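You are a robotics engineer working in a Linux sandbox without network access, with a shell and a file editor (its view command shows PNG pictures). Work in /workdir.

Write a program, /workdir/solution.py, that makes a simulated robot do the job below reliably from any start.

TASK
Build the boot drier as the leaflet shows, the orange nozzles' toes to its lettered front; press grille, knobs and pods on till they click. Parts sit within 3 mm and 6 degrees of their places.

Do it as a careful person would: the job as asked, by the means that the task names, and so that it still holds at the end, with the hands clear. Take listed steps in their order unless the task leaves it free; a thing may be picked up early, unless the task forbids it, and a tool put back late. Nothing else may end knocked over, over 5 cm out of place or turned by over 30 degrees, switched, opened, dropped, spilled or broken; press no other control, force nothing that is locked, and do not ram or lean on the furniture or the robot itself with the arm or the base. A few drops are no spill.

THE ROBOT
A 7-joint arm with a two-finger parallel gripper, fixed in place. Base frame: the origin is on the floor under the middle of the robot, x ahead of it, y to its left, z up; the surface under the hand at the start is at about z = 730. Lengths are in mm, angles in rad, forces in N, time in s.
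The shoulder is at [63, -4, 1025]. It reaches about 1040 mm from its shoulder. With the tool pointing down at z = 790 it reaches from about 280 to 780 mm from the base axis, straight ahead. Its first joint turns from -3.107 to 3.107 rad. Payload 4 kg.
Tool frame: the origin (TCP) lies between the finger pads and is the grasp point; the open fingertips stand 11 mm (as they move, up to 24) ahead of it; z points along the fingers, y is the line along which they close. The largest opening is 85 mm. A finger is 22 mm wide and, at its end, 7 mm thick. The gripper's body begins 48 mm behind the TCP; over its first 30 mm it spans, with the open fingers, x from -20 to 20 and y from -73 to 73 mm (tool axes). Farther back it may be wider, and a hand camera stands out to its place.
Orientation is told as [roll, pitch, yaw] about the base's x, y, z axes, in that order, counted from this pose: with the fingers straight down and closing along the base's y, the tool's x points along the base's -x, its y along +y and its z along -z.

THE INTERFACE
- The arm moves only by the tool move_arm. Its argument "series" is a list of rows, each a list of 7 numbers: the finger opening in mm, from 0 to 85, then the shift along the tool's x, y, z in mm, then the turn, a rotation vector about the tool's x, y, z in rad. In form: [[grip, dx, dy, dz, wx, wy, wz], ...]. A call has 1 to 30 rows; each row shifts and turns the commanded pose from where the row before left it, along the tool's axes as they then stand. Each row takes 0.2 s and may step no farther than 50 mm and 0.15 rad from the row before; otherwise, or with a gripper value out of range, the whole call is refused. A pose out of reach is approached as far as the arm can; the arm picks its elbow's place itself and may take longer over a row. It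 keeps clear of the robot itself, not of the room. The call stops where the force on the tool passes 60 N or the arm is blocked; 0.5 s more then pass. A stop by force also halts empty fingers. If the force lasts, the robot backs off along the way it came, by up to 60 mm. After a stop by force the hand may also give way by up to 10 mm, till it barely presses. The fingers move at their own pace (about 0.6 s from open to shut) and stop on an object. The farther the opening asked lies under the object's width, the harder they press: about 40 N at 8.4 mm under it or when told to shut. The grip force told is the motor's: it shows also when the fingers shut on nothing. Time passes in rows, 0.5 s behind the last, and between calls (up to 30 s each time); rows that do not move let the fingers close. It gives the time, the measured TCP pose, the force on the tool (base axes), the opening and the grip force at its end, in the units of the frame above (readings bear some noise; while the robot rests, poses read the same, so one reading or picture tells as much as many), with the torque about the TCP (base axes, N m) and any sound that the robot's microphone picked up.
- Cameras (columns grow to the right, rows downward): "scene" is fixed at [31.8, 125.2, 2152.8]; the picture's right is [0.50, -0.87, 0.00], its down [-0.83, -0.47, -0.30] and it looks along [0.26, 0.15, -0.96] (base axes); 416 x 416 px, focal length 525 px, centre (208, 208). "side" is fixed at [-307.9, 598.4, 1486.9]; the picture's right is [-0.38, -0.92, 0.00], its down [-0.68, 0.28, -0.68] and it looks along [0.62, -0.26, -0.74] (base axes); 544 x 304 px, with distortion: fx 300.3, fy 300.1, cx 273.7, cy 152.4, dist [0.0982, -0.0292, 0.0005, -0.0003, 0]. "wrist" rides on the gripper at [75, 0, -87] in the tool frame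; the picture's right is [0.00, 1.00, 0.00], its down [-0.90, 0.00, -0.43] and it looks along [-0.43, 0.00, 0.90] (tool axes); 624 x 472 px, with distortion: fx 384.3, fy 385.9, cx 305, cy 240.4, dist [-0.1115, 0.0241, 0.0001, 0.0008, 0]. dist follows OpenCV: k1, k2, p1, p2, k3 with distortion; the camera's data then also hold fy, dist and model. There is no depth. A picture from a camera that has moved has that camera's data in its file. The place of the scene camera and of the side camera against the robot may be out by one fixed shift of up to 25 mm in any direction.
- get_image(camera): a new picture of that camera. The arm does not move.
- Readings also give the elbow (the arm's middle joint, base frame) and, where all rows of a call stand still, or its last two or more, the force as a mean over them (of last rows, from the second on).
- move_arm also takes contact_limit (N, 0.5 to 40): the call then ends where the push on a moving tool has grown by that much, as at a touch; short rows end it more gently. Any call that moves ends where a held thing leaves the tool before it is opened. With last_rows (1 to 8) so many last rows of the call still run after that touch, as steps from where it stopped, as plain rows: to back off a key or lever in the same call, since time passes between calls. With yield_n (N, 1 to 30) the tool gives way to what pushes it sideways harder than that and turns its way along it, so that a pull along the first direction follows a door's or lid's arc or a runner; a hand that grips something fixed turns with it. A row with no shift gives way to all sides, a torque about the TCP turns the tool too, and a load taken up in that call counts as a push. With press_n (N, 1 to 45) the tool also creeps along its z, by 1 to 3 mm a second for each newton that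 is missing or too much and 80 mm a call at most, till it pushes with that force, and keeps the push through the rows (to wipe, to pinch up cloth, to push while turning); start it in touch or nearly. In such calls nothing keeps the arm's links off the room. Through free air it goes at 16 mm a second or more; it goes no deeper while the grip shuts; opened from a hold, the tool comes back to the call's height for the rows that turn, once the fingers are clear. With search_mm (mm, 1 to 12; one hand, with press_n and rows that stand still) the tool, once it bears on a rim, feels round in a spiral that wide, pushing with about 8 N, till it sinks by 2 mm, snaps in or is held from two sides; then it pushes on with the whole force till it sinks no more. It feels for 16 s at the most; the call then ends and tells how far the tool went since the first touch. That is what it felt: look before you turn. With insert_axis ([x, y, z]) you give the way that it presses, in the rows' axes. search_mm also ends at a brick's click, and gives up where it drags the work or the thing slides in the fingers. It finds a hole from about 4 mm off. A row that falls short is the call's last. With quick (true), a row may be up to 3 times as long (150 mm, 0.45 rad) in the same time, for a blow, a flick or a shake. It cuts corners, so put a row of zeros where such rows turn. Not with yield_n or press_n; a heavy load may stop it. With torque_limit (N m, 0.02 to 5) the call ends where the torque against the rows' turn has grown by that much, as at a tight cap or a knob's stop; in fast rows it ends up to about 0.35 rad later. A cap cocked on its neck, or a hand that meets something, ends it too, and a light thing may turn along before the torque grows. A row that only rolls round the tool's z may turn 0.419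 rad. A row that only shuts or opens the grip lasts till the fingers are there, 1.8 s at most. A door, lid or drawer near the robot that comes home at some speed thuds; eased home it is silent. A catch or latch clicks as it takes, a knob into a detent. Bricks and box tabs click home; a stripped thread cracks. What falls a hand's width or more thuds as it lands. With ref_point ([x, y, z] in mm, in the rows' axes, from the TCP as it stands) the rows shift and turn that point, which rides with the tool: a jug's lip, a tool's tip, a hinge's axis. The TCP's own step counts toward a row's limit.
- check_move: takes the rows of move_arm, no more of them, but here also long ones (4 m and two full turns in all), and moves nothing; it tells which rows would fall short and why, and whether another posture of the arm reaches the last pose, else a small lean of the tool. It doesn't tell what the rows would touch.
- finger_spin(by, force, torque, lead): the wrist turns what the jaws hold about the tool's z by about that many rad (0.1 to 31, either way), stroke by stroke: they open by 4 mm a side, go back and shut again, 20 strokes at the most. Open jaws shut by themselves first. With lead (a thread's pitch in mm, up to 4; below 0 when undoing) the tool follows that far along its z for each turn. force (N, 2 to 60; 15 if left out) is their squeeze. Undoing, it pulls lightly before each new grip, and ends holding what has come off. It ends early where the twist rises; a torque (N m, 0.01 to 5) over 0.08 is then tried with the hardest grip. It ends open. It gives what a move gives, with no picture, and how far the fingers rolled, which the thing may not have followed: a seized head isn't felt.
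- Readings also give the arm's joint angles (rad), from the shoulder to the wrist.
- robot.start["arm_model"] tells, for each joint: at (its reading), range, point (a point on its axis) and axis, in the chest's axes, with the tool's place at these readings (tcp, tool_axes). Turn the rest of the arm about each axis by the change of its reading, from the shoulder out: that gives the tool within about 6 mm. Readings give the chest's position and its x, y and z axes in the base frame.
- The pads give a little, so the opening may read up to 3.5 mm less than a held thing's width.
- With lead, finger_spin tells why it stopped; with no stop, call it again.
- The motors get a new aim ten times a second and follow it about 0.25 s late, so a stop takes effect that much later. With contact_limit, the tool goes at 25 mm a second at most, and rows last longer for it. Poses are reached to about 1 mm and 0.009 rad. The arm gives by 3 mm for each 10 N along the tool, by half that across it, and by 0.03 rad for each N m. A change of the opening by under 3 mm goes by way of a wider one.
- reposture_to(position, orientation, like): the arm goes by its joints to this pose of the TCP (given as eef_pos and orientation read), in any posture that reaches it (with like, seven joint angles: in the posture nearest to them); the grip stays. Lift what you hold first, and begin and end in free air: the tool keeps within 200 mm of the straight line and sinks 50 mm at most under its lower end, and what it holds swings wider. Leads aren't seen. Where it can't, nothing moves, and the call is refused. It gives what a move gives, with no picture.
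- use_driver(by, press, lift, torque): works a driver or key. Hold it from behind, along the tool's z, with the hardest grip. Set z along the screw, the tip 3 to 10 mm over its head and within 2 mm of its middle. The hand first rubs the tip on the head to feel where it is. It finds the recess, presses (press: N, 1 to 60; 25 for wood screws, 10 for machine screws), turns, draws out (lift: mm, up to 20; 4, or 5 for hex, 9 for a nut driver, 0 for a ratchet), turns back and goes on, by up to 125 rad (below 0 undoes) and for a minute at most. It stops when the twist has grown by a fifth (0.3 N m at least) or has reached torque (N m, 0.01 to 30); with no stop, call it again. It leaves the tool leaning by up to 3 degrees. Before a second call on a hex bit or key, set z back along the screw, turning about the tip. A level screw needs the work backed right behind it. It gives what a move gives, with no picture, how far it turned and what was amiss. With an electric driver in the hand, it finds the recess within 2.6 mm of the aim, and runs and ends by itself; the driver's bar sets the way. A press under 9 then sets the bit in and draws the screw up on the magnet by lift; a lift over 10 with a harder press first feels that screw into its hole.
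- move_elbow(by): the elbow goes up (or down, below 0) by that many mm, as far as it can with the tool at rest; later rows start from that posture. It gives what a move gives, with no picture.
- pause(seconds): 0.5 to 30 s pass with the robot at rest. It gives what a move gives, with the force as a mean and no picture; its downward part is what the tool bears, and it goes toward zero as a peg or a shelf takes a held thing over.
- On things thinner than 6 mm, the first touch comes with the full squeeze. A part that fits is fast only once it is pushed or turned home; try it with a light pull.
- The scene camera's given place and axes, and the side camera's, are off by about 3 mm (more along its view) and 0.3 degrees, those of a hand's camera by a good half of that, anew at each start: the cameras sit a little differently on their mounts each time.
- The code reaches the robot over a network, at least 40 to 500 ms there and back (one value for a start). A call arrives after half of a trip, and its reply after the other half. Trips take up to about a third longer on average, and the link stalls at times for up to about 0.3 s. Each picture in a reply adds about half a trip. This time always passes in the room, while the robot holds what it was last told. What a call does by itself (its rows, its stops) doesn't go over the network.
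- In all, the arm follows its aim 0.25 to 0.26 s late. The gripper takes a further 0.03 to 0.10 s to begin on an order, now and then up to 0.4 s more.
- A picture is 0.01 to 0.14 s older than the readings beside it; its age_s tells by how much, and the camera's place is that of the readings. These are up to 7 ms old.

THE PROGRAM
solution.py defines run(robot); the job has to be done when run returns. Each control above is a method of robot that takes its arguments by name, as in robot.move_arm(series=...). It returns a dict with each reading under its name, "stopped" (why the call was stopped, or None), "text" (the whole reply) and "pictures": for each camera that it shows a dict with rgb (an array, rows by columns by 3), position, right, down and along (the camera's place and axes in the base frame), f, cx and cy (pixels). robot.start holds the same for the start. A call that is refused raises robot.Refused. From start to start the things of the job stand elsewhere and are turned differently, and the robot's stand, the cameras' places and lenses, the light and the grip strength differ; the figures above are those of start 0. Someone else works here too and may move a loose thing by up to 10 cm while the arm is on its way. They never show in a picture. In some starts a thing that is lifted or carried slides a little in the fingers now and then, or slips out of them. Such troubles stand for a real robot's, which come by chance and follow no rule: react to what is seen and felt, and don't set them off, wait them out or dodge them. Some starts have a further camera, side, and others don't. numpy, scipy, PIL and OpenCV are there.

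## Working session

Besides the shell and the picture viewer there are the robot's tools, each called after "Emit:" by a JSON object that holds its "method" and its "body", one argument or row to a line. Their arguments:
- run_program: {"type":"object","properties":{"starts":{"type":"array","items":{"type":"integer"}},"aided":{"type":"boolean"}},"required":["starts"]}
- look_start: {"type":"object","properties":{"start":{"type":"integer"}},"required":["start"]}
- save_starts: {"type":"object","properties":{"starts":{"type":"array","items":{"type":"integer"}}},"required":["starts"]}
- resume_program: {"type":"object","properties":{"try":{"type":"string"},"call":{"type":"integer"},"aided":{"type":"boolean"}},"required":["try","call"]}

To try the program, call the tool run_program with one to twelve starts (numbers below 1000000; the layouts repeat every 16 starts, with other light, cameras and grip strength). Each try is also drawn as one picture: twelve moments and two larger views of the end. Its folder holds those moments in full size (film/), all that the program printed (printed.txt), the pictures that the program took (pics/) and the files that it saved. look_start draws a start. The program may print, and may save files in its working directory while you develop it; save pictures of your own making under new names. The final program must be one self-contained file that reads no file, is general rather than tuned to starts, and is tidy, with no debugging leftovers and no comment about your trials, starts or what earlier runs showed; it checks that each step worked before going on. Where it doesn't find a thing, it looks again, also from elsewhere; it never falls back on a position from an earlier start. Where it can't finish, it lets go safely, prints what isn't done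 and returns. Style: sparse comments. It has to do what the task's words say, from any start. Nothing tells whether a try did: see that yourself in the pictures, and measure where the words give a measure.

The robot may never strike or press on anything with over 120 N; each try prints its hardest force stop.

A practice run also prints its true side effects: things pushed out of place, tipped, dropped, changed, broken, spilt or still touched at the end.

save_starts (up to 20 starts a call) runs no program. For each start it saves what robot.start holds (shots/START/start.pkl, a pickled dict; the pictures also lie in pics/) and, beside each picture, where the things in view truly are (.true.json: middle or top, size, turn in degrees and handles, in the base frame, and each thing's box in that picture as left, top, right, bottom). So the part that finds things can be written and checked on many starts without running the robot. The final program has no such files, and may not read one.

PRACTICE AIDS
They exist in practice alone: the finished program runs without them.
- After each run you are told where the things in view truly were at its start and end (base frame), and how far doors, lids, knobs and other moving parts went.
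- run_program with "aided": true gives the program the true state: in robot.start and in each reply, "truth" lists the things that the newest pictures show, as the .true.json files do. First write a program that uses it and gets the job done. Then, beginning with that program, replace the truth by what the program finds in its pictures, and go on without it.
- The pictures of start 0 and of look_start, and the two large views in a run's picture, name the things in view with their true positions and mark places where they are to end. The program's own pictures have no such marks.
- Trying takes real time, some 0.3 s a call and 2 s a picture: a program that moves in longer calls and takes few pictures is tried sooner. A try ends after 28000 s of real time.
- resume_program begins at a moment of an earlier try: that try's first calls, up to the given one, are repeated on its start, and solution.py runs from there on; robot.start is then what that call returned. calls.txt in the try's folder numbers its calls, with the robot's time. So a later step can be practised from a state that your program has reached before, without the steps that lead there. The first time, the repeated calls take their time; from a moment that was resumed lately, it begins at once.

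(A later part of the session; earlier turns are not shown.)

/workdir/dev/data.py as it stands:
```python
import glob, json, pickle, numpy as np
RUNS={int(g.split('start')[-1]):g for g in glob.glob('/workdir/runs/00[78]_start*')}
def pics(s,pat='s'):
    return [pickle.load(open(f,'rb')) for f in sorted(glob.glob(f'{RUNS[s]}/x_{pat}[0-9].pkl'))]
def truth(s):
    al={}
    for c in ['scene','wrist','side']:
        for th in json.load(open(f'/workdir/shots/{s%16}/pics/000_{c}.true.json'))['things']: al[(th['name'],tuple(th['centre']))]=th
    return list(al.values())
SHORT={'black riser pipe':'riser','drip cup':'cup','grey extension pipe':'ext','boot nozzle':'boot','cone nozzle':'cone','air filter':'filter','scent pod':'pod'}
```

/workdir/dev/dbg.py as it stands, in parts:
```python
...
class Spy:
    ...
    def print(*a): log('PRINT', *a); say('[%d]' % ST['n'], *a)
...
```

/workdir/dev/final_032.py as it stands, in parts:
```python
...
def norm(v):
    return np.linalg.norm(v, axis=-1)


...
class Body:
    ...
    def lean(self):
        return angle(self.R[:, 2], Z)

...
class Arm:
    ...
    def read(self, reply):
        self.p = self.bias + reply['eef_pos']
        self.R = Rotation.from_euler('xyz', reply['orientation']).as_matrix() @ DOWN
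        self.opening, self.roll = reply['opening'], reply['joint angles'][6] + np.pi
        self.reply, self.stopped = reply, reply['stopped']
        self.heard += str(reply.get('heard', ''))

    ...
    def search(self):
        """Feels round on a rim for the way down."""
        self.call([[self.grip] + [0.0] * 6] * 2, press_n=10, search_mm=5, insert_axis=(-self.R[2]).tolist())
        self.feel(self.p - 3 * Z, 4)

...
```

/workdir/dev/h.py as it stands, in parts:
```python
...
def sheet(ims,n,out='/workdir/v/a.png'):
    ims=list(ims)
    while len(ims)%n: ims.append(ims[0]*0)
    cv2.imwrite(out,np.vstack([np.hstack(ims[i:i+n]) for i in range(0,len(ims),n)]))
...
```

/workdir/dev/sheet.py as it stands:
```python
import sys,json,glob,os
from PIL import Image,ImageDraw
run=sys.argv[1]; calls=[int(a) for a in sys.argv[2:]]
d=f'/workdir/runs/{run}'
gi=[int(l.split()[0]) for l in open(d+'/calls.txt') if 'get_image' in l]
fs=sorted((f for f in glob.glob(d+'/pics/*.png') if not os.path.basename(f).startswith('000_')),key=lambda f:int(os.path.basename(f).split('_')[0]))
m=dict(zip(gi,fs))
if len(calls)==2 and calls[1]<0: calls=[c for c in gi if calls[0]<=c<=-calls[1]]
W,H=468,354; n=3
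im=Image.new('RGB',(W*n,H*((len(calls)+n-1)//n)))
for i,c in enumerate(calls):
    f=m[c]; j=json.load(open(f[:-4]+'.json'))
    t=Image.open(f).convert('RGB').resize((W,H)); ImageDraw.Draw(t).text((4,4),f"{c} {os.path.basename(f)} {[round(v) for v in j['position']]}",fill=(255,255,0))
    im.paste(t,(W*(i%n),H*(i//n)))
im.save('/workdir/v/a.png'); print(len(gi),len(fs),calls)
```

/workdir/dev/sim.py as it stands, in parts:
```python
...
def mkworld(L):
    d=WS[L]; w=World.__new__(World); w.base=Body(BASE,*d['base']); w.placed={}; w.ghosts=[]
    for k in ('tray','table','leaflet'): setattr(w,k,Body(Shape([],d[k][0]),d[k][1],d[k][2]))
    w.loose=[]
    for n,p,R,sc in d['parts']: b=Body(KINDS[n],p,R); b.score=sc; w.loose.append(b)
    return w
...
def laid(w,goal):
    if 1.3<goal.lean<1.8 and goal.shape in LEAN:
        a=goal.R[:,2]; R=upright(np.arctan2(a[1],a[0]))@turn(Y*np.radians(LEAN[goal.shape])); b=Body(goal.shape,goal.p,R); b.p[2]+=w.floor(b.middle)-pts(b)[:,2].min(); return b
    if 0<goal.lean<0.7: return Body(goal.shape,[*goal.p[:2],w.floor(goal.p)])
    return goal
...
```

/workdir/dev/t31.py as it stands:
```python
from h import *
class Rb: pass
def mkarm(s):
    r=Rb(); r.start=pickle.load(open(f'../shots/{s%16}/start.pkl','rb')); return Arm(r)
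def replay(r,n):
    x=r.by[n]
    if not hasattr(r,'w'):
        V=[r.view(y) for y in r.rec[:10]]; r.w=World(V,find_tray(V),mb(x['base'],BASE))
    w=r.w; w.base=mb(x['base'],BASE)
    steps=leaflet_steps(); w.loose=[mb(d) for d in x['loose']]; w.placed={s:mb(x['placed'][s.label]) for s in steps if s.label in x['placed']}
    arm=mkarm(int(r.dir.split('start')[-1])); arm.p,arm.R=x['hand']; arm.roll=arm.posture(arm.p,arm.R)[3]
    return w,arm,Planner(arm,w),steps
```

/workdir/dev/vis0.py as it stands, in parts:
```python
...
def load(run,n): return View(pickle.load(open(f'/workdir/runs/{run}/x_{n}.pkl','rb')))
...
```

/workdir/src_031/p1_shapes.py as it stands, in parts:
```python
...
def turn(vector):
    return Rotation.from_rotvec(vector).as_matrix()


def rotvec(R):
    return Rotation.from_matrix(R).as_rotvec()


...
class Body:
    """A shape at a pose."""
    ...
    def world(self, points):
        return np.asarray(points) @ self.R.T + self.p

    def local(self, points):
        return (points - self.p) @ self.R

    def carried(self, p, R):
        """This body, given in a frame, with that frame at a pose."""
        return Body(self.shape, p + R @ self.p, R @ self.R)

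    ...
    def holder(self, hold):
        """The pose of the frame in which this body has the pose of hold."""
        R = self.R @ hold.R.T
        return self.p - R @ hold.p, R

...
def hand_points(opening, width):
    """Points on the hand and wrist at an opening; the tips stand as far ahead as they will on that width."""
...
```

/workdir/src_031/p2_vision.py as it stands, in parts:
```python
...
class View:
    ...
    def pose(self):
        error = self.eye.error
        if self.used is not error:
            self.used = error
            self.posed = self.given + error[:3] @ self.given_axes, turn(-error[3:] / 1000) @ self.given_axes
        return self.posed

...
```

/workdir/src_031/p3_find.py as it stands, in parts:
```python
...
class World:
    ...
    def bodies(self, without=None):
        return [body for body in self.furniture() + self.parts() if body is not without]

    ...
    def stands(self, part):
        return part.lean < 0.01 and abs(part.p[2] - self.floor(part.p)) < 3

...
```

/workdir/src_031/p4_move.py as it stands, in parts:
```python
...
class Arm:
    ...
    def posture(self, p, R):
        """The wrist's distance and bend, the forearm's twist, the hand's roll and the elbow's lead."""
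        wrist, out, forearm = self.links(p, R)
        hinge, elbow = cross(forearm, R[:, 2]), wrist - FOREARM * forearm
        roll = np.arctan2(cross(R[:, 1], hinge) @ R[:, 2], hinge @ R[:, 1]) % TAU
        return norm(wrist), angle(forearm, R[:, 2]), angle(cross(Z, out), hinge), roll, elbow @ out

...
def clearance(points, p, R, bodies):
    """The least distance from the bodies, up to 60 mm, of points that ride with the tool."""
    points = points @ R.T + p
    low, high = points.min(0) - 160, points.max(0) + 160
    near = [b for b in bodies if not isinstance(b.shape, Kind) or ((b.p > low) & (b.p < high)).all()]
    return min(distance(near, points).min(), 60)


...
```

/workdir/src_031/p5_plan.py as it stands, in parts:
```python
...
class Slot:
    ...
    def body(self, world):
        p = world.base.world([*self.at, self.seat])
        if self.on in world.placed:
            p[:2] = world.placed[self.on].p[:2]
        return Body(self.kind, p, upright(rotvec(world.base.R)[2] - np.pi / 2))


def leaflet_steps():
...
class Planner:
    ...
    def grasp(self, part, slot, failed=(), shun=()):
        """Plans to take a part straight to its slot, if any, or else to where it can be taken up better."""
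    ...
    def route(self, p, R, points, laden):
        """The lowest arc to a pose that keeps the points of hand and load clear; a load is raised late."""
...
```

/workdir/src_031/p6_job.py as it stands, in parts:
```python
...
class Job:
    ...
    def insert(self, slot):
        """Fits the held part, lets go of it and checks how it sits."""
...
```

View /workdir/v/a.png

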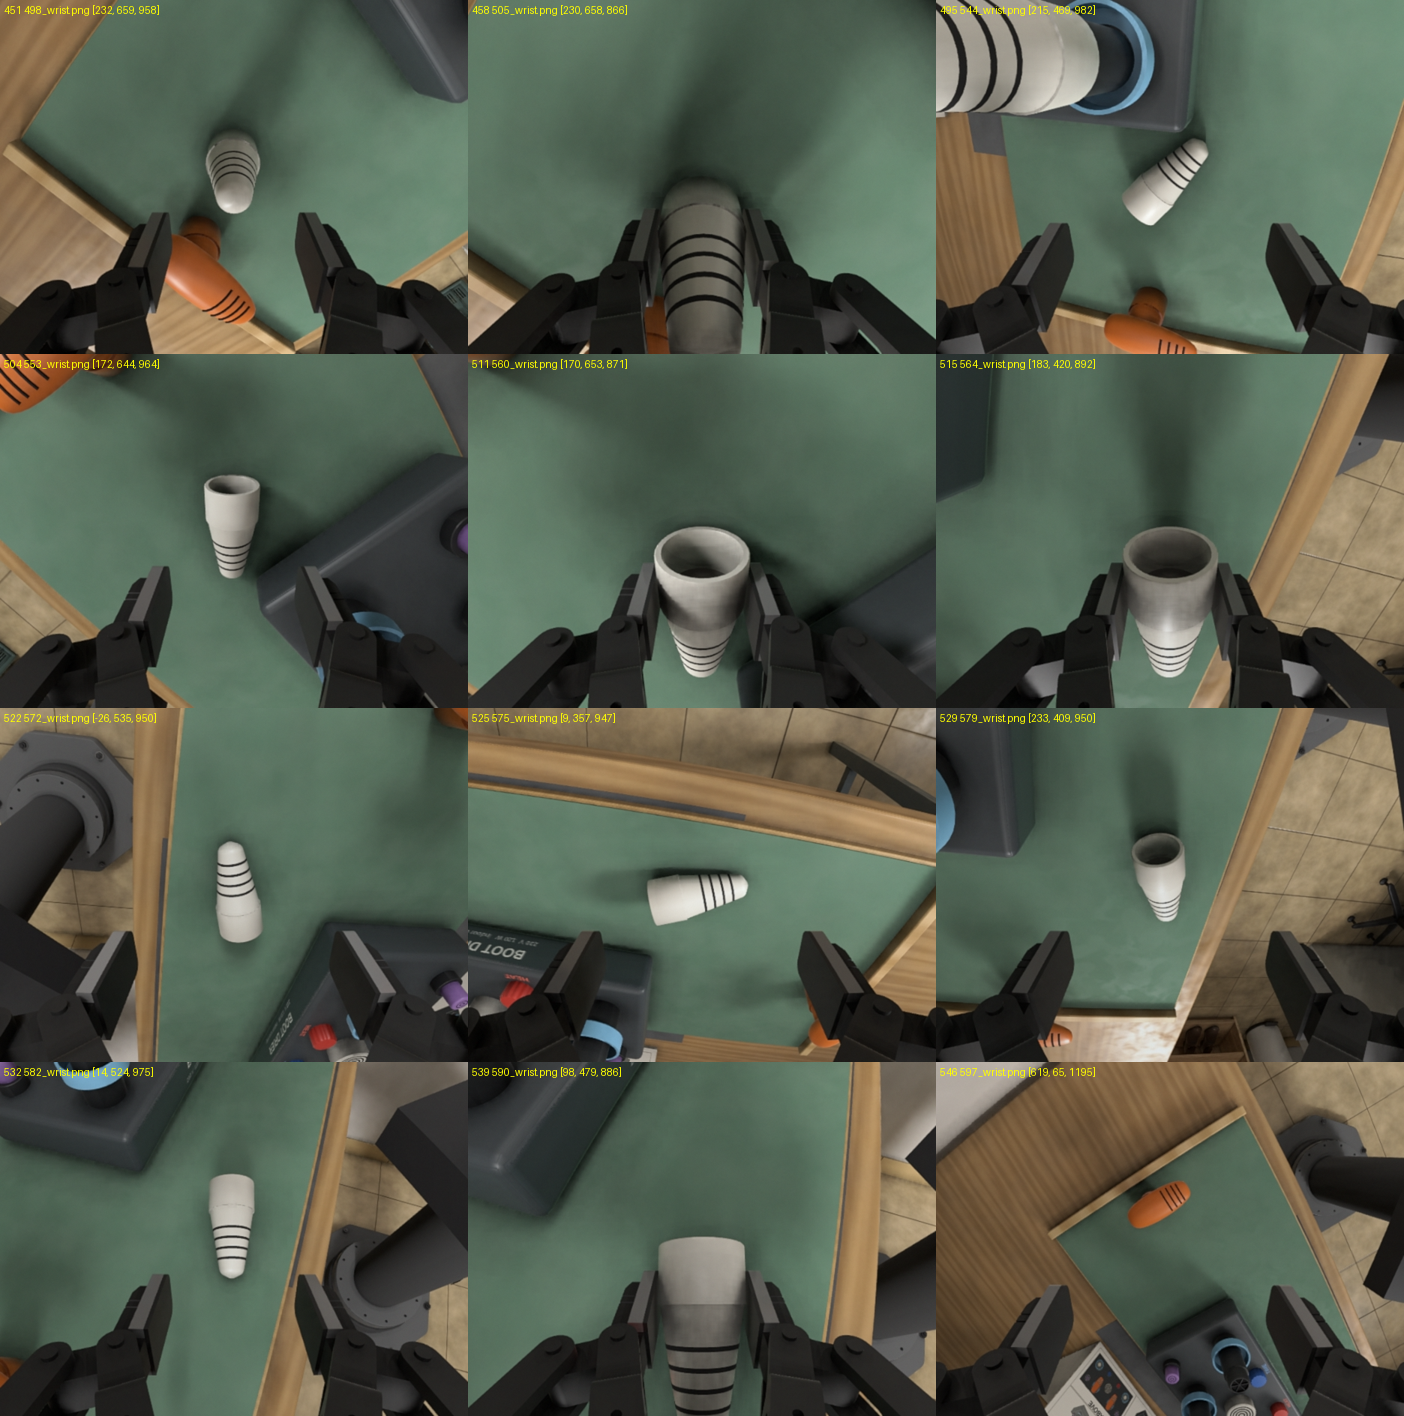

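```bash
cd /workdir; cat dev/x_drop.py; cat dev/dbg.py; cat > solution.py <<'E'
def run(robot):
    print(robot.start['text'][:900])
E
```

```text
# ---- DEV: let go of some parts on the way, to exercise the recovery
DROP = dict(n=6)
_hover, _follow = Job.hover, Arm.follow
def _hover2(job, goal, height):
    if 'rng' not in DROP:
        DROP['rng'] = np.random.default_rng(int(job.robot.start['pictures']['scene']['rgb'].sum()))
        DROP['slots'] = [job.steps[i] for i in DROP['rng'].choice(20, DROP['n'], replace=False)]
    slot = job.todo()[0]
    if slot in DROP['slots'] and norm(goal.p - slot.body(job.world).p) < 1:
        DROP['slots'].remove(slot); DROP['now'] = True
    return _hover(job, goal, height)
def _follow2(arm, poses, step=48.0):
    if DROP.pop('now', False):
        rows = arm.rows(poses, step)[:30]; k = int(DROP['rng'].integers(3, max(len(rows) - 3, 4)))
        for row in rows[k:]: row[0] = min(85.0, arm.width + 25)
        arm.grip, arm.width = rows[-1][0], None
        arm.call(rows[:k + 4]); log(' DEV DROP row', k, 'of', len(rows), arm.p.round())
        raise Trouble('dev drop')
    return _follow(arm, poses, step)
Job.hover, Arm.follow = _hover2, _follow2


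# ======================= DEV ONLY =======================
import pickle, time, sys, traceback
np.set_printoptions(precision=2, suppress=True, linewidth=200)
LOG, REC, ST = [], [], dict(n=0, t=0.0, rep=None)
def log(*a):
    LOG.append('%d %.0fs ' % (ST['n'], ST['t']) + ' '.join(str(x) for x in a))
def bd(b): return None if b is None else dict(kind=getattr(b.shape, 'name', 'x'), p=b.p.copy(), R=b.R.copy(), score=b.score)
def fb(b): return '%s p%s lean%.1f yaw%.1f sc%.2f' % (getattr(b.shape, 'name', ''), b.p.round(1), np.degrees(b.lean), np.degrees(np.arctan2(b.R[1, 0], b.R[0, 0])), b.score)
class Spy:
    def __init__(s, r): s.r, s.start, s.Refused = r, r.start, r.Refused
    def __getattr__(s, name):
        def f(**kw):
            rep = getattr(s.r, name)(**kw); ST['n'] += 1; ST['t'] = rep.get('t', ST['t']); ST['rep'] = rep
            if 'joint angles' in rep: ST['q'], ST['elbow'] = rep['joint angles'], rep['elbow']; ST.setdefault('Q', []).append([ST['n'], *rep['joint angles'], *rep['elbow'], *rep['eef_pos'], *rep['orientation']])
            if name in ('move_elbow', 'reposture_to'): log('  ', name.upper(), rep['joint angles'], rep['stopped'])
            if name == 'move_arm':
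                o = {k: v for k, v in kw.items() if k != 'series'}
                if rep['stopped'] or rep.get('heard') or 'press_n' in o:
                    log('   .', o, rep['eef_pos'], 'F', rep['ft_force'], 'op', rep['opening'], rep.get('heard', ''), (rep['stopped'] or '')[:110], rep['text'][:260].replace('\n', '|') if 'press_n' in o else '')
            return rep
        return f
def wrapm(cls, name, after=None, before=None):
    old = getattr(cls, name) if isinstance(cls, type) else cls[name]
    def new(*a, **k):
        if before: before(*a, **k)
        r = old(*a, **k)
        if after: after(r, *a, **k)
        return r
    if isinstance(cls, type): setattr(cls, name, new)
    else: cls[name] = new
def _look(v, job):
    fr = [f.name for f in traceback.extract_stack() if f.name not in ('new', '_look', 'run', 'work', '_run')][-3:]
    w = job.world; v.n = ST['n']
    REC.append(dict(n=ST['n'], tag='/'.join(fr), opening=job.arm.opening, read=(job.arm.p - job.arm.bias, job.arm.R.copy()), hand=v.hand, hold=bd(job.hold), truth=ST['rep'].get('truth'),
                    error=job.eye.error.copy(), felt=job.eye.felt, slot=job.todo()[0].label if job.todo() else None,
                    base=w and bd(w.base), tray=w and bd(w.tray), loose=w and [bd(b) for b in w.loose], placed=w and {s.label: bd(b) for s, b in w.placed.items()}))
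wrapm(Job, 'look', _look)
G = globals()
wrapm(Job, 'get_bearings', lambda r, j: log('bearings eye', j.eye.error, 'bias', j.arm.bias, 'base', fb(j.world.base)))
wrapm(Job, 'take_stock', lambda r, j, *a: log('stock', len(j.world.loose), 'of', len(j.todo()), [fb(p) for p in j.world.loose if p.score < 0.66 or not j.world.stands(p)]))
wrapm(Job, 'attempt', None, lambda j, s: log('==', s.label))
wrapm(Job, 'examine', lambda r, j, p: log(' examine', fb(p), '->', fb(r)))
wrapm(Planner, 'shove', lambda r, j, p, l: log(' SHOVE', fb(p), r and (r[2].round(), r[3])))
wrapm(Job, 'make_room', lambda r, j, p: log(' MAKE ROOM', r))
wrapm(Job, 'choose', lambda r, j, s: log(' NO PLAN', fb(r[1])) if r[0] is None else log(' plan', fb(r[1]), 'tilt%.0f beta%.0f' % (np.degrees(angle(r[0].pose()[1][:, 2], -Z)), np.degrees(angle(r[0].hold.R[:, 2], -Z))), 'op', r[0].opening, 'roll%.1f' % j.arm.posture(*r[0].pose())[3], '' if r[0].direct else 'VIA ' + fb(r[0].goal)))
wrapm(G, 'sight_part', lambda r, p, *a: log(' sight d', (r.p - p.p).round(1), 'sc%.2f' % r.score))
wrapm(G, 'measure_hold', lambda r, g, v, w: log(' hold', r.p.round(2), 'vs plan', (r.p - g.hold.p).round(2), 'vs seen', (r.p - g.part.seen_from(*v.hand).p).round(2), 'rot', np.degrees(rotvec(r.R @ g.hold.R.T)).round(1), 'sc%.2f' % r.score))
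wrapm(G, 'track_hold', lambda r, h, *a: log(' track d', (r.p - h.p).round(2), 'rot', np.degrees(rotvec(r.R @ h.R.T)).round(1), 'sc%.2f' % r.score))
wrapm(G, 'sight_placed', lambda r, p, s, *a: log(' placed vs held', (r.p - p.p).round(2), 'vs seat', (r.p - s.p).round(2), 'sc%.2f' % r.score, '' if r.shape.round else 'yaw %.1f' % np.degrees(rotvec(r.R @ s.R.T)[2])))
wrapm(G, 'settle_base', lambda r, b, views, w, h, reaches: (len(reaches) or r.score < 0.6) and log(' base', len(views), 'views', 'fit' if len(reaches) else 'as is', 'd', (r.p - w.base.p).round(1), 'yaw %.2f' % np.degrees(rotvec(r.R @ w.base.R.T)[2]), 'sc%.2f' % r.score))
wrapm(World, 'move_base', None, lambda w, b: log(' MOVE BASE', (b.p - w.base.p).round(1)))
wrapm(G, 'find_on_post', lambda r, s, views, w: log(' onpost', s.label, len(views), 'views d', (r.p - s.body(w).p).round(1), 'lean%.1f' % np.degrees(r.lean), 'misfit%.2f' % misfit(r, s.body(w)), 'sc%.2f' % r.score))
wrapm(Job, 'inspect', None, lambda j, s: log(' INSPECT', s.label))
wrapm(Job, 'survey', None, lambda j: log(' SURVEY'))
wrapm(Job, 'comb', None, lambda j: log(' COMB'))
wrapm(Job, 'put_down', None, lambda j, g: log(' PUT DOWN', fb(g)))
wrapm(Job, 'push_home', lambda r, j, s, g: log(' home', r, (j.held().p - g.p).round(1), j.arm.heard))
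def _lower(r, j, goal, h, *a, **k):
    ST.setdefault('low', []).append('%s%s' % ((j.held().p - goal.p).round(1), '!' if r else ''))
    if r or h < 0: log(' low', ' '.join(ST.pop('low')), 'lean%.1f' % np.degrees(angle(j.held().R[:, 2], goal.R[:, 2])))
wrapm(Job, 'lower', _lower)
_run = run
def run(robot):
    global print
    say = print
    def print(*a): log('PRINT', *a); say('[%d]' % ST['n'], *a)
    t0 = time.process_time()
    try:
        _run(Spy(robot))
    except Exception:
        log(traceback.format_exc()); say(traceback.format_exc()[-700:])
    say('calls', ST['n'], 'sim %.0f' % ST['t'], 'cpu %.0f' % (time.process_time() - t0))
    open('log.txt', 'w').write('\n'.join(LOG) + '\n'); pickle.dump(REC, open('rec.pkl', 'wb')); pickle.dump(np.array(ST.get('Q')), open('q.pkl', 'wb'))
```

Emit:
{"method": "resume_program", "body": {
  "try": "032_start57",
  "call": 541
}}

```text
start 57: the program ran to its end; ended at 887 s after 0 calls; force stops 0; side effects: airer cone0 on the floor; picture: runs/033_start57/film.png
truly, at the start (base frame, mm): black riser pipe middle [168.0, 482.0, 789.0], turned 41.0 degrees; drip cup middle [226.0, 627.0, 750.0], turned 146.0 degrees; black riser pipe middle [164.0, 771.0, 789.0], turned -45.0 degrees; drip cup middle [-18.0, 583.0, 750.0], turned -45.0 degrees; grey extension pipe middle [214.0, 721.0, 779.0], turned -45.0 degrees; boot nozzle middle [68.0, 678.0, 775.0], turned -45.0 degrees; cone nozzle middle [155.0, 657.0, 783.0], turned -45.0 degrees; black riser pipe middle [726.0, 268.0, 789.0], turned -100.0 degrees; drip cup middle [248.0, 322.0, 750.0], turned 69.0 degrees; black riser pipe middle [513.0, 66.0, 789.0], turned 123.0 degrees; drip cup middle [742.0, 138.0, 738.0], turned -9.0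 degrees; grey extension pipe middle [690.0, 351.0, 767.0], turned -6.0 degrees; boot nozzle middle [614.0, 131.0, 775.0], turned -45.0 degrees; cone nozzle middle [592.0, 227.0, 783.0], turned 166.0 degrees; air filter middle [140.0, 549.0, 751.0], turned -45.0 degrees; scent pod middle [214.0, 418.0, 758.0], turned -42.0 degrees
truly, at the end (base frame, mm): black riser pipe middle [377.0, 539.0, 844.0], turned -132.0 degrees; drip cup middle [477.0, 441.0, 831.0], turned -26.0 degrees; black riser pipe middle [266.0, 519.0, 844.0], turned -157.0 degrees; drip cup middle [266.0, 519.0, 831.0], turned 127.0 degrees; grey extension pipe middle [477.0, 441.0, 909.0], turned 38.0 degrees; boot nozzle middle [68.0, 678.0, 775.0], turned -45.0 degrees; cone nozzle middle [10.0, 371.0, 112.0], turned 75.0 degrees; black riser pipe middle [476.0, 441.0, 844.0], turned 11.0 degrees; drip cup middle [378.0, 539.0, 831.0], turned -119.0 degrees; black riser pipe middle [456.0, 329.0, 844.0], turned -35.0 degrees; drip cup middle [456.0, 329.0, 831.0], turned 163.0 degrees; grey extension pipe middle [378.0, 540.0, 909.0], turned -109.0 degrees; boot nozzle middle [614.0, 131.0, 775.0], turned -45.0 degrees; cone nozzle middle [266.0, 519.0, 913.0], turned 8.0 degrees; air filter middle [393.0, 456.0, 806.0], turned -119.0 degrees; scent pod middle [329.0, 597.0, 813.0], turned -118.0 degrees
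t: 887.4
eef_pos: [105.6, 471.8, 888.2]
orientation: [0.676, 0.481, -2.58]
ft_force: [-0.8, -0.5, 0.1]
moment: [0.01, 0.03, -0.03]
opening: 0.2
finger_force: 19.4
joint angles: [1.941, 0.927, 0.229, 1.25, 0.424, 1.529, -1.503]
elbow: [-57.9, 315.9, 1274.2]
joints allow a turn about the tool's z of: [2.618, -5.061]
chest position: [-0.1, -0.1, 1024.8]
chest axes: [[1.0, 0.0, 0.0], [0.0, 1.0, 0.0], [0.0, 0.0, 1.0]]
heard: thud, thud
stopped in row 13: the held thing left the tool; the commanded pose is now the measured one
```

```bash
cd /workdir; cp dev/final_032.py solution.py
cat > /tmp/d.py <<'E'
import glob,re,numpy as np
out=[]
for f in sorted(glob.glob('/workdir/runs/0[12][24]_start*/log.txt')):
    L=open(f).read().split('\n'); slot=None
    for i,l in enumerate(L):
        if ' == ' in l: slot=l.split('== ')[1]
        if 'DEV DROP' in l:
            p=np.array([float(v) for v in re.findall(r'-?\d+\.?\d*',l.split('[')[1])])
            kind=slot.split()[-1]
            for m in L[i+1:i+40]:
                g=re.search(r'(stock .*?|examine .*?|plan )\'?(?:\w+ )?'+kind+r' p\[([^\]]*)\] lean([\d.]+)',m)
                if g:
                    q=np.array([float(v) for v in g.group(2).split()])
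                    print(f.split('/')[3],slot.ljust(18),l.split('row')[1].split('[')[0],p,'->',q.round(),'lean',g.group(3),'dist %.0f'%np.linalg.norm((q-p)[:2]),g.group(1)[:7]); break
            else: print(f.split('/')[3],slot,p,'?')
E
python /tmp/d.py
```

```text
012_start0 blue knob           10 of 18  [420. 347. 879.] -> [347. 334. 742.] lean 0.0 dist 74 examine
012_start0 red knob            6 of 18  [217. 470. 878.] -> [135. 513. 743.] lean 7.0 dist 92 stock 1
012_start0 filter              6 of 14  [426. 425. 884.] -> [302. 483. 817.] lean 1.2 dist 137 stock 1
012_start1 red knob            14 of 30  [217. 546. 878.] -> [184. 568. 796.] lean 0.9 dist 40 stock 1
012_start1 right pod           19 of 30  [432. 406. 890.] -> [403. 397. 797.] lean 0.0 dist 30 plan 
012_start1 front left riser    18 of 27  [222. 570. 922.] -> [170. 571. 763.] lean 93.2 dist 52 stock 1
012_start1 left cone           14 of 25  [295. 517. 964.] -> [120. 735. 766.] lean 101.3 dist 280 stock 4
012_start1 left boot           5 of 19  [ 150.  681. 1040.] -> [ 47. 635. 762.] lean 90.0 dist 112 stock 2
012_start1 right boot [ 143.  544. 1088.] ?
012_start10 right pod           7 of 30  [436. -37. 891.] -> [411. -36. 742.] lean 0.0 dist 25 stock 1
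012_start10 front left riser    10 of 24  [554. 309. 922.] -> [ 685. -170.  751.] lean 92.7 dist 496 stock 1
012_start10 rear left cup       22 of 30  [598. 163. 953.] -> [550. 157. 797.] lean 0.0 dist 48 plan 
012_start10 left extension      3 of 30  [617. 388. 979.] -> [ 477. -399.  751.] lean 95.2 dist 799 stock 6
012_start10 left cone           23 of 30  [ 508.  226. 1012.] -> [525. 406. 742.] lean 0.0 dist 180 plan 
012_start15 red knob            21 of 30  [442. 162. 879.] -> [441. 188. 797.] lean 0.0 dist 26 plan 
012_start15 front right riser   3 of 29  [399. 310. 995.] -> [370. 351. 742.] lean 0.0 dist 50 plan 
012_start15 rear right cup      24 of 28  [546.  26. 932.] -> [548.  25. 863.] lean 2.4 dist 2 stock 9
012_start15 front left cup      21 of 30  [435. 289. 950.] -> [419. 325. 742.] lean 0.0 dist 39 plan 
012_start15 left extension      17 of 30  [589.  95. 980.] -> [629.  15. 751.] lean 95.3 dist 89 stock 6
012_start5 red knob            8 of 19  [430. 106. 881.] -> [373. 236. 742.] lean 0.0 dist 142 plan 
012_start5 rear right cup      21 of 28  [ 547. -120.  951.] -> [255. 164. 742.] lean 0.2 dist 407 stock 9
012_start5 front left cup      14 of 21  [454.  81. 951.] -> [452.   2. 809.] lean 26.0 dist 79 stock 8
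012_start5 front right cup     6 of 22  [376.  83. 951.] -> [299. 152. 742.] lean 0.0 dist 103 plan 
012_start5 left boot           13 of 19  [ 549.   16. 1025.] -> [527. 233. 762.] lean 90.1 dist 218 stock 2
012_start5 right boot          6 of 25  [ 471.  242. 1090.] -> [425. 262. 761.] lean 89.9 dist 51 stock 1
012_start7 blue knob           12 of 20  [455. 382. 880.] -> [426. 309. 742.] lean 0.0 dist 79 plan 
012_start7 filter              10 of 14  [461. 456. 855.] -> [456. 459. 813.] lean 85.4 dist 6 stock 1
012_start7 grille              7 of 30  [523. 165. 902.] -> [537. 149. 753.] lean 24.4 dist 21 stock 1
012_start7 rear left riser     8 of 19  [413. 571. 922.] -> [367. 638. 763.] lean 93.5 dist 81 stock 1
012_start7 front right riser   13 of 19  [528. 328. 902.] -> [714. 282. 760.] lean 90.9 dist 192 stock 1
012_start7 rear right cup      18 of 30  [439. 433. 952.] -> [400. 423. 808.] lean 23.0 dist 41 stock 9
024_start100 right pod           15 of 30  [662. 263. 892.] -> [685. 325. 752.] lean 90.7 dist 66 stock 1
024_start100 rear left cup       9 of 17  [448. 539. 950.] -> [230. 452. 742.] lean 0.0 dist 235 plan 
024_start100 front right cup     4 of 13  [518. 343. 952.] -> [501. 386. 797.] lean 0.0 dist 46 plan 
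024_start100 left extension      6 of 30  [345. 667. 901.] -> [306. 681. 763.] lean 94.6 dist 42 stock 6
024_start100 right cone          5 of 25  [ 314.  605. 1011.] -> [219. 642. 742.] lean 0.0 dist 102 plan 
024_start100 left boot           7 of 21  [337. 614. 998.] -> [301. 585. 761.] lean 89.3 dist 46 stock 2
024_start101 rear left riser     9 of 30  [550. 113. 922.] -> [548. 125. 762.] lean 92.7 dist 12 stock 1
024_start101 front left riser    17 of 30  [ 579. -123.  997.] -> [548. 125. 762.] lean 92.5 dist 250 stock 1
024_start101 rear right cup      15 of 30  [443. -40. 950.] -> [446. -42. 807.] lean 21.2 dist 4 stock 9
024_start101 front left cup      10 of 28  [379. 133. 873.] -> [347. 148. 742.] lean 0.0 dist 36 plan 
024_start101 left cone           10 of 30  [ 519. -194. 1062.] -> [ 512. -264.  742.] lean 0.0 dist 70 plan 
024_start101 left boot           15 of 21  [ 549.   13. 1024.] -> [474. 324. 762.] lean 90.3 dist 320 stock 2
024_start102 red knob            11 of 28  [303. 454. 879.] -> [258. 479. 742.] lean 0.0 dist 51 plan 
024_start102 rear right riser    17 of 30  [544. 242. 923.] -> [541. 207. 761.] lean 93.0 dist 35 stock 1
024_start102 front left riser    4 of 26  [271. 634. 921.] -> [541. 207. 760.] lean 92.5 dist 505 stock 1
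024_start102 front right riser   13 of 30  [498. 190. 921.] -> [490. 176. 742.] lean 0.0 dist 17 plan 
024_start102 rear right cup      10 of 30  [284. 428. 952.] -> [251. 425. 742.] lean 0.0 dist 33 plan 
024_start102 front right cup     13 of 30  [322. 449. 950.] -> [224. 491. 742.] lean 0.0 dist 107 plan 
024_start103 red knob            8 of 12  [390. 450. 851.] -> [421. 484. 797.] lean 0.0 dist 46 plan 
024_start103 filter              12 of 17  [464. 457. 853.] -> [447. 466. 806.] lean 3.1 dist 19 stock 1
024_start103 rear left cup       21 of 30  [427. 453. 951.] -> [425. 419. 797.] lean 0.0 dist 34 examine
024_start103 right extension     21 of 30  [560. 326. 979.] -> [519. 205. 764.] lean 94.7 dist 128 stock 5
024_start103 left cone           8 of 30  [ 605.  299. 1013.] -> [596. 504. 753.] lean 98.8 dist 205 stock 4
024_start103 right boot          15 of 24  [ 574.  410. 1035.] -> [642. 190. 742.] lean 0.0 dist 230 stock 1
024_start104 red knob            8 of 12  [352. 414. 853.] -> [320. 385. 755.] lean 85.4 dist 44 stock 1
024_start104 rear left riser     19 of 27  [411. 505. 922.] -> [785. 115. 730.] lean 0.0 dist 540 stock 1
024_start104 rear right riser    16 of 30  [417. 540. 999.] -> [458. 573. 751.] lean 93.7 dist 53 stock 1
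024_start105 rear left riser     10 of 30  [250. 515. 921.] -> [222. 506. 797.] lean 0.0 dist 29 examine
024_start105 rear right riser    15 of 22  [475. 440. 923.] -> [587. 439. 748.] lean 91.2 dist 112 stock 1
024_start105 front left riser    23 of 27  [267. 519. 905.] -> [586. 439. 750.] lean 92.3 dist 329 stock 1
024_start106 blue knob           11 of 17  [494.  47. 856.] -> [495.  18. 797.] lean 0.0 dist 29 plan 
024_start106 right pod           19 of 30  [519. -43. 892.] -> [361. -55. 754.] lean 92.5 dist 158 stock 1
024_start106 rear left cup       16 of 30  [485. 153. 951.] -> [388. 126. 756.] lean 179.3 dist 101 stock 1
024_start106 right extension     13 of 26  [ 538. -105.  977.] -> [ 523. -127.  742.] lean 0.0 dist 26 plan 
024_start106 left boot           10 of 30  [ 572. -125.  913.] -> [ 584. -193.  761.] lean 90.0 dist 69 stock 2
024_start106 right boot          9 of 28  [ 427.  366. 1086.] -> [431. 339. 762.] lean 90.3 dist 27 stock 1
024_start107 red knob            7 of 14  [491. 162. 879.] -> [469. 189. 797.] lean 0.0 dist 35 examine
024_start107 left pod            9 of 20  [594. 276. 891.] -> [580. 337. 752.] lean 89.7 dist 62 stock 1
024_start107 rear right riser    13 of 26  [631. 145. 998.] -> [678. 309. 751.] lean 93.8 dist 171 stock 1
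024_start107 rear right cup      11 of 30  [ 622. -121.  875.] -> [ 620. -159.  742.] lean 0.0 dist 38 plan 
024_start107 front right cup     6 of 29  [431. 402. 951.] -> [422. 415. 742.] lean 0.0 dist 16 plan 
024_start107 right boot          3 of 21  [ 566. -132.  913.] -> [ 401. -457.  750.] lean 89.7 dist 365 stock 1
```

```bash
cd /workdir; cat dev/nominal.py; cat dev/sim.py | head -90; cat dev/h.py | head -50; cat dev/ed.py
```

```text
from sim import *
for L in range(int(sys.argv[1]),16,2):
    w=mkworld(L); arm=mkarm(L); pl=Planner(arm,w); steps=leaflet_steps(); notes=[]; t=time.time()
    for slot in steps:
        parts=sorted([p for p in w.loose if p.shape is slot.kind],key=lambda p:(not w.stands(p),norm(p.p-w.base.p))); plans=[]
        for p in parts:
            plans.append((*pl.grasp(p,slot),p))
            if plans[-1][0]<9: break
        c,g,p=min(plans,key=lambda x:x[0])
        if g is None or not g.direct or c>6:
            ok,out,p=solve_part(w,pl,slot,p,steps); notes.append((slot.label,out))
        w.loose.remove(p); w.placed[slot]=slot.body(w)
    print(L,'%.0fs'%(time.time()-t),notes,flush=True)
from t31 import *
WS=pickle.load(open('/workdir/dev/worlds.pkl','rb'))
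def mkworld(L):
    d=WS[L]; w=World.__new__(World); w.base=Body(BASE,*d['base']); w.placed={}; w.ghosts=[]
    for k in ('tray','table','leaflet'): setattr(w,k,Body(Shape([],d[k][0]),d[k][1],d[k][2]))
    w.loose=[]
    for n,p,R,sc in d['parts']: b=Body(KINDS[n],p,R); b.score=sc; w.loose.append(b)
    return w
LEAN={CONE:100,EXTENSION:96,RISER:93}
@functools.lru_cache(None)
def dense(k):
    P=np.vstack(k.pieces); E=[np.vstack([p[i:i+48]*(1-t)+p[i+48:i+96]*t for i in range(0,len(p)-48,48) for t in (.2,.4,.6,.8)])[::2] for p in k.pieces]; return np.vstack([P]+E)
def pts(b): return b.world(dense(b.shape))
def settle(w,kind,mid,R,others,z0=None):
    b=Body(kind,[0,0,0],R); b.p=np.r_[mid[:2],0]-b.middle*[1,1,0]
    b.p[2]=(w.floor(b.middle) if z0 is None else z0)-pts(b)[:,2].min()
    d=distance(others,pts(b)+0.6*Z).min()
    return b if d>0 and w.on_table(b.middle[:2]) and min(b.distance(o.world([s[0] for s in o.shape.solids])).min() for o in others)>0 else None
def restR(kind,yaw,mode,rng):
    if mode=='up': return upright(yaw)
    if mode=='flip': return upright(yaw)@turn(X*np.pi)
    if kind is BOOT: return upright(yaw)@turn(X*rng.choice([-1,1])*rng.choice([np.pi/2,np.pi/2,2.78]))
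    return upright(yaw)@turn(Y*np.radians(LEAN.get(kind,90)))
def scenario(seed):
    rng=np.random.default_rng(seed); L=seed%16; w=mkworld(L); steps=leaflet_steps(); k=rng.integers(20)
    for s in steps[:k+1]:
        part=min((p for p in w.loose if p.shape is s.kind),key=lambda p:(not w.stands(p),norm(p.p-w.base.p))); w.loose.remove(part)
        if s is not steps[k]: w.placed[s]=s.body(w)
    slot=steps[k]; kind=slot.kind; others=w.bodies()
    mode=rng.choice(['lie','flip'],p=[0.15,0.85] if kind in(CUP,GRILLE) else [0.7,0.3] if kind in (BLUE_KNOB,RED_KNOB) else [0.9,0.1] if kind is POD else [1,0])
    while True:
        t=rng.uniform(0.2,1); mid=part.p*(1-t)+slot.body(w).p*t+np.r_[rng.normal(0,45,2),0]; yaw=rng.uniform(0,TAU)
        b=settle(w,kind,mid,restR(kind,yaw,mode,rng),others)
        if b is not None: break
    if mode=='lie' and kind is not BOOT and kind is not CONE:
        way=upright(yaw)@Y; z0=w.floor(b.middle)
        for d in np.arange(0,rng.uniform(0,120),1.0):
            if w.floor(mid+way*d)!=z0: break
            c=settle(w,kind,mid+way*d,b.R,others)
            if c is None:
                if rng.random()<0.4 and w.base.distance(pts(b)).min()<2 and z0<760:
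                    y0=rotvec(w.base.R)[2]; y=y0+np.round((yaw-y0)/(np.pi/2))*np.pi/2; m=b.middle
                    for e in np.arange(0,40):
                        c=settle(w,kind,m+upright(y)@Y*e,restR(kind,y,mode,rng),others)
                        if c is None: break
                        b=c
                break
            b=c
    w.loose.append(b); arm=mkarm(L); return w,arm,Planner(arm,w),slot,b,steps
def laid(w,goal):
    if 1.3<goal.lean<1.8 and goal.shape in LEAN:
        a=goal.R[:,2]; R=upright(np.arctan2(a[1],a[0]))@turn(Y*np.radians(LEAN[goal.shape])); b=Body(goal.shape,goal.p,R); b.p[2]+=w.floor(b.middle)-pts(b)[:,2].min(); return b
    if 0<goal.lean<0.7: return Body(goal.shape,[*goal.p[:2],w.floor(goal.p)])
    return goal
def solve_part(w,pl,slot,p,steps=None):
    out=[]; job=Job.__new__(Job); job.world,job.planner,job.failed,job.steps,job.jams=w,pl,[],steps,0
    for n in range(14):
        cost,g=pl.grasp(p,slot); q=p
        if g is None:
            def shove(p):
                d=not job.post_of(p) and pl.shove(p,getattr(job,'stroke',np.zeros(3)))
                if d: job.stroke=d[2]
                if d and d[3]: p.p=p.p+d[2]*(1-6/norm(d[2])); out.append('push%.0f'%norm(d[2]))
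                elif d:
                    ax=p.R[:,2]; rolls=p.shape.round and abs(ax[2])<0.5; wood=w.floor(p.middle)!=w.tray.p[2]
                    along=(d[2]@ax)*ax*[1,1,0] if rolls else d[2]
                    p.p=p.p+0.37*(d[2]-along)+0.8*along*wood; out.append('drag')
                return bool(d)
            def carry(g,q,s): out.append('move '+q.shape.name); w.loose.remove(q); w.loose.append(laid(w,g.goal))
            job.shove,job.carry=shove,carry
            try: job.unjam(p); continue
            except Trouble: return False,out+['NONE'],p
        out.append('%s c%.0f t%.0f'%('seat' if g.direct else 'l%.0f'%np.degrees(g.goal.lean),cost,np.degrees(angle(g.pose()[1][:,2],-Z))))
        if g.direct: return True,out,p
        w.loose.remove(p); p=laid(w,g.goal); w.loose.append(p)
    return False,out+['LOOP'],p
def topview(w,part,size=300,half=170):
    im=np.full((size,size,3),255,np.uint8); k=size/2/half
    f=lambda P:np.round(size/2+(w.base.local(P)-w.base.local(part.middle))[:,:2]*[k,-k]).astype(np.int32)
    for b,c in ((w.table,(150,200,230)),(w.tray,(150,200,150)),(w.leaflet,(240,240,240)),(w.base,(130,130,130))):
        for m,h,r in b.shape.solids[:1 if b is w.table else 99]:
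            P=np.vstack([m+h*s+ring(r,0) for s in grid([-1,1],[-1,1],[-1,1])]); hull=cv2.convexHull(f(b.world(P))); cv2.fillConvexPoly(im,hull,c); cv2.polylines(im,[hull],True,(0,0,0))
    for b in w.parts():
        for pc in b.shape.pieces:
            hull=cv2.convexHull(f(b.world(pc))); cv2.fillConvexPoly(im,hull,(0,0,255) if b is part else tuple([int(255-b.shape.height*2)]*2+[0])); cv2.polylines(im,[hull],True,(0,0,0))
    return im
if __name__=='__main__':
    a,b=map(int,sys.argv[1:3]); bad=[]; T=0; N=collections.Counter()
    for seed in range(a,b):
        w,arm,pl,slot,p,steps=scenario(seed); t0=time.time(); ok,out,q=solve_part(w,pl,slot,p,steps); T=max(T,time.time()-t0); N[len(out) if ok else 'bad']+=1
import glob, pickle, time, sys, json
src=''.join(open(f).read() for f in sorted(glob.glob('/workdir/src/p[0-9]*.py')))
import os
if open('/workdir/dev/sol.py').read()!=src: open(f'/workdir/dev/sol{os.getpid()}.tmp','w').write(src); os.replace(f'/workdir/dev/sol{os.getpid()}.tmp','/workdir/dev/sol.py')
sys.path.insert(0,'/workdir/dev')
from sol import *
from data import *
COUNTS={BLUE_KNOB:1,RED_KNOB:1,FILTER:1,POD:2,GRILLE:1,RISER:4,CUP:4,EXTENSION:2,CONE:2,BOOT:2}
np.set_printoptions(precision=2,suppress=True,linewidth=170)
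def mkviews(ds,eye=None,op=85):
    eye=eye or Eye(); V=[View(d,eye,op) for d in ds]
    if eye.felt is None: eye.felt=np.median(np.vstack([np.log(v.smooth+8)[felt_mask(v.rgb)&(v.open>0)][::20] for v in V]),0)
    return V
def ld(run,n): return pickle.load(open(f'/workdir/runs/{run}/x_{n}.pkl','rb'))
def drawb(v,bodies,size=400,pad=12,hiding=(),full=False,col=(255,0,255)):
    ps=[v.project(outline(v,b,hiding,2.5)[0]) for b in bodies]; p=np.vstack(ps)
    im=np.clip(v.rgb[...,::-1],0,255).astype(np.uint8).copy()
    if full:
        for q in p: cv2.circle(im,tuple(np.round(q).astype(int)),0,col,-1)
        im[(v.open==0)&(cv2.dilate(v.open,np.ones((3,3)))>0)]=(0,255,255)
        return im[::-1,::-1].copy()
    if len(p)==0: return np.zeros((size,size,3),np.uint8)
    c=(p.max(0)+p.min(0))/2; h=(p.max(0)-p.min(0)).max()/2+pad; k=size/2/h
    im=cv2.warpAffine(im,np.array([[-k,0,size/2+k*c[0]],[0,-k,size/2+k*c[1]]]),(size,size),flags=cv2.INTER_CUBIC)
    for q in size/2-(p-c)*k: cv2.circle(im,tuple(np.round(q).astype(int)),1 if size>300 else 0,col,-1)
    return im
def sheet(ims,n,out='/workdir/v/a.png'):
    ims=list(ims)
    while len(ims)%n: ims.append(ims[0]*0)
    cv2.imwrite(out,np.vstack([np.hstack(ims[i:i+n]) for i in range(0,len(ims),n)]))
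def label(im,t): cv2.putText(im,t,(2,12),0,0.42,(0,0,0),3); cv2.putText(im,t,(2,12),0,0.42,(255,255,255),1); return im
KINDS={k.name:k for k in COUNTS}
def mb(d,shape=None):
    if d is None: return None
    b=Body(shape or KINDS[d['kind']],d['p'],d['R']); b.score=d['score']; return b
class Run:
    def __init__(s,name):
        s.dir=glob.glob(f'/workdir/runs/*{name}')[0]; s.rec=pickle.load(open(s.dir+'/rec.pkl','rb')); s.eye=Eye(); s.eye.felt=s.rec[-1]['felt']; s.eye.error=s.rec[-1]['error'].copy()
        s.by={r['n']:r for r in s.rec}
        fs=sorted(glob.glob(s.dir+'/pics/*_wrist.png'),key=lambda f:int(f.split('/')[-1].split('_')[0]))[-len(s.rec):]
        for r,f in zip(s.rec,fs): r['file']=f
    def view(s,r):
        if not isinstance(r,dict): r=s.by[r]
        d=json.load(open(r['file'][:-3]+'json')); d['rgb']=cv2.imread(r['file'])[...,::-1]
        v=View(d,s.eye,r['opening']); v.n=r['n']; v.rec=r; assert norm(v.hand[0]-r['hand'][0])<0.3; return v
    def tag(s,t): return [r for r in s.rec if t in r['tag']]
def sub(f,a,b):
    f='/workdir/src/'+f; s=open(f).read(); assert s.count(a)==1,(f,a,s.count(a)); open(f,'w').write(s.replace(a,b))
```

```bash
cd /workdir/dev; grep -n "def mkarm" -A12 t31.py t*.py | head -16; cat > carry0.py <<'E'
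from sim import *
out=[]
def dump(w): return dict(loose=[(b.shape.name,b.p,b.R) for b in w.loose],placed=[(b.shape.name,b.p,b.R) for b in w.placed.values()])
for L in range(int(sys.argv[1]),16,2):
    w=mkworld(L); arm=mkarm(L); pl=Planner(arm,w); steps=leaflet_steps()
    for slot in steps:
        parts=sorted([p for p in w.loose if p.shape is slot.kind],key=lambda p:(not w.stands(p),norm(p.p-w.base.p))); plans=[]
        for p in parts:
            plans.append((*pl.grasp(p,slot),p))
            if plans[-1][0]<9: break
        c,g,p=min(plans,key=lambda x:x[0])
        for n in range(4):
            w.loose.remove(p)
            a=g.pose(); b=g.goal.holder(g.hold); h=slot.mouth-slot.seat+14 if g.direct else 25
            out.append(dict(L=L,slot=slot.label,kind=slot.kind.name,hold=(g.hold.p,g.hold.R),width=g.width,a=(a[0]+30*Z,a[1]),b=(b[0]+h*Z,b[1]),direct=g.direct,**dump(w)))
            if g.direct: break
            p=laid(w,g.goal); w.loose.append(p); c,g=pl.grasp(p,slot)
        w.placed[slot]=slot.body(w)
pickle.dump(out,open(f'carries{sys.argv[1]}.pkl','wb')); print(len(out))
E
export OMP_NUM_THREADS=1 OPENBLAS_NUM_THREADS=1; time (python carry0.py 0 & python carry0.py 1; wait)
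```

```text
t31.py:3:def mkarm(s):
t31.py-4-    r=Rb(); r.start=pickle.load(open(f'../shots/{s%16}/start.pkl','rb')); return Arm(r)
t31.py-5-def replay(r,n):
t31.py-6-    x=r.by[n]
t31.py-7-    if not hasattr(r,'w'):
t31.py-8-        V=[r.view(y) for y in r.rec[:10]]; r.w=World(V,find_tray(V),mb(x['base'],BASE))
t31.py-9-    w=r.w; w.base=mb(x['base'],BASE)
t31.py-10-    steps=leaflet_steps(); w.loose=[mb(d) for d in x['loose']]; w.placed={s:mb(x['placed'][s.label]) for s in steps if s.label in x['placed']}
t31.py-11-    arm=mkarm(int(r.dir.split('start')[-1])); arm.p,arm.R=x['hand']; arm.roll=arm.posture(arm.p,arm.R)[3]
t31.py-12-    return w,arm,Planner(arm,w),steps
--
t14.py:3:def mkarm(s):
t14.py-4-    r=Rb(); r.start=pickle.load(open(f'../shots/{s%16}/start.pkl','rb')); return Arm(r)
t14.py-5-if __name__=='__main__':
t14.py-6-  for s in map(int,sys.argv[1:]):
t14.py-7-    V,w,F=loadw(s); w.loose=F; arm=mkarm(s); pl=Planner(arm,w); t0=time.time(); out=[]
166
168
real	1m27.407s
user	2m41.955s
sys	0m0.320s
```

```bash
cd /workdir/dev; cat > carry1.py <<'E'
from sim import *
C=pickle.load(open('carries0.pkl','rb'))+pickle.load(open('carries1.pkl','rb'))
def setup(c):
    w=mkworld(c['L']); w.loose=[Body(KINDS[n],p,R) for n,p,R in c['loose']]; w.placed={i:Body(KINDS[n],p,R) for i,(n,p,R) in enumerate(c['placed'])}
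    arm=mkarm(c['L']); arm.p,arm.R=c['a']; arm.roll=arm.posture(arm.p,arm.R)[3]; hold=Body(KINDS[c['kind']],*c['hold'])
    points=np.vstack([hand_points(round(c['width']),round(c['width'])),hold.world(hold.shape.corners)])
    return w,arm,Planner(arm,w),hold,points
def fly(arm,poses):
    p,R=arm.p.copy(),arm.R.copy(); aim=[(p,R)]
    for row in arm.rows(poses):
        for k in range(4): aim.append((p+R@np.array(row[1:4])*(k+1)/4,R@turn(np.array(row[4:])*(k+1)/4)))
        p,R=aim[-1]
    aim+=[aim[-1]]*10; p,R=aim[0]; out=[]
    for q,Q in aim:
        p=p+(q-p)*0.25; R=R@turn(rotvec(R.T@Q)*0.25); out.append((p,R))
    return out
if __name__=='__main__':
    rows=[]
    for c in C[int(sys.argv[1])::2]:
        w,arm,pl,hold,points=setup(c); t=time.time(); poses=pl.route(*c['b'],points,True); t=time.time()-t
        F=fly(arm,poses); risk=[]; room=[]; bodies=w.bodies()
        for p,R in F:
            part=hold.carried(p,R); h=part.world(part.shape.corners)[:,2].min()-w.tray.p[2]; d=w.tray.local(part.middle)[1]+177+30
            risk.append(np.exp(-max(d,0)/(10+0.5*h)))
        room=[clearance(points,p,R,bodies) for p,R in F[::2]]
        rows.append((c['L'],c['slot'],len(F)*0.05,np.mean(risk),np.sum(risk)*0.05,min(room),min(room[0],room[-1]),t))
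    A=np.array([r[2:] for r in rows]); print('secs %.2f meanrisk %.4f risk*s %.3f'%tuple(A.mean(0)[:3]),'cpu %.2f max %.2f'%(A[:,5].mean(),A[:,5].max()))
    print('worst room',[(r[0],r[1],round(r[5],1),round(r[6],1)) for r in sorted(rows,key=lambda r:r[5]-min(r[6],12))[:5]])
    print('worst risk',[(r[0],r[1],round(r[3],2)) for r in sorted(rows,key=lambda r:-r[3])[:6]])
E
export OMP_NUM_THREADS=1 OPENBLAS_NUM_THREADS=1; time (python carry1.py 0 & python carry1.py 1; wait); python - <<'E'
import sys; sys.path.insert(0,'/workdir/dev')
from sim import *
for L in (0,3,9):
    w=mkworld(L); print(w.tray.shape.solids[0][1], w.table.shape.solids[0][:2], w.tray.local(w.base.p), w.tray.local(mkarm(L).shoulder))
E
```

```text
secs 5.91 meanrisk 0.0680 risk*s 0.414 cpu 0.15 max 0.92
worst room [(15, 'right pod', np.float64(7.7), np.float64(25.2)), (14, 'filter', np.float64(11.1), np.float64(11.1)), (3, 'blue knob', np.float64(8.1), np.float64(8.1)), (5, 'right pod', np.float64(11.3), np.float64(11.3)), (7, 'right pod', np.float64(8.0), np.float64(8.0))]
worst risk [(13, 'blue knob', np.float64(0.32)), (5, 'blue knob', np.float64(0.29)), (8, 'right extension', np.float64(0.24)), (10, 'front right riser', np.float64(0.22)), (12, 'front left cup', np.float64(0.22)), (1, 'filter', np.float64(0.22))]
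secs 5.72 meanrisk 0.0695 risk*s 0.404 cpu 0.16 max 0.58
worst room [(15, 'right boot', np.float64(9.1), np.float64(14.6)), (2, 'red knob', np.float64(9.9), np.float64(9.9)), (2, 'front right cup', np.float64(4.9), np.float64(4.9)), (6, 'right extension', np.float64(9.3), np.float64(9.3)), (6, 'right boot', np.float64(8.6), np.float64(8.6))]
worst risk [(5, 'red knob', np.float64(0.24)), (0, 'red knob', np.float64(0.24)), (5, 'grille', np.float64(0.23)), (3, 'left pod', np.float64(0.21)), (13, 'red knob', np.float64(0.2)), (8, 'rear right cup', np.float64(0.2))]
[423.2  175.95  15.  ] (array([-236.,  318.,  -45.]), array([883.2 , 553.95,  45.  ])) [-0.06 70.29 55.  ] [  37.05 -487.97  283.  ]
[423.  177.5  15. ] (array([-236.,  318.,  -45.]), array([883. , 555.5,  45. ])) [-0.31 69.72 55.  ] [  -5.8  -421.5   282.51]
[423.2  175.95  15.  ] (array([-236.,  318.,  -45.]), array([883.2 , 553.95,  45.  ])) [ 0.11 70.16 55.  ] [  85.91 -487.9   282.83]
real	0m37.998s
user	1m13.862s
sys	0m0.216s
```

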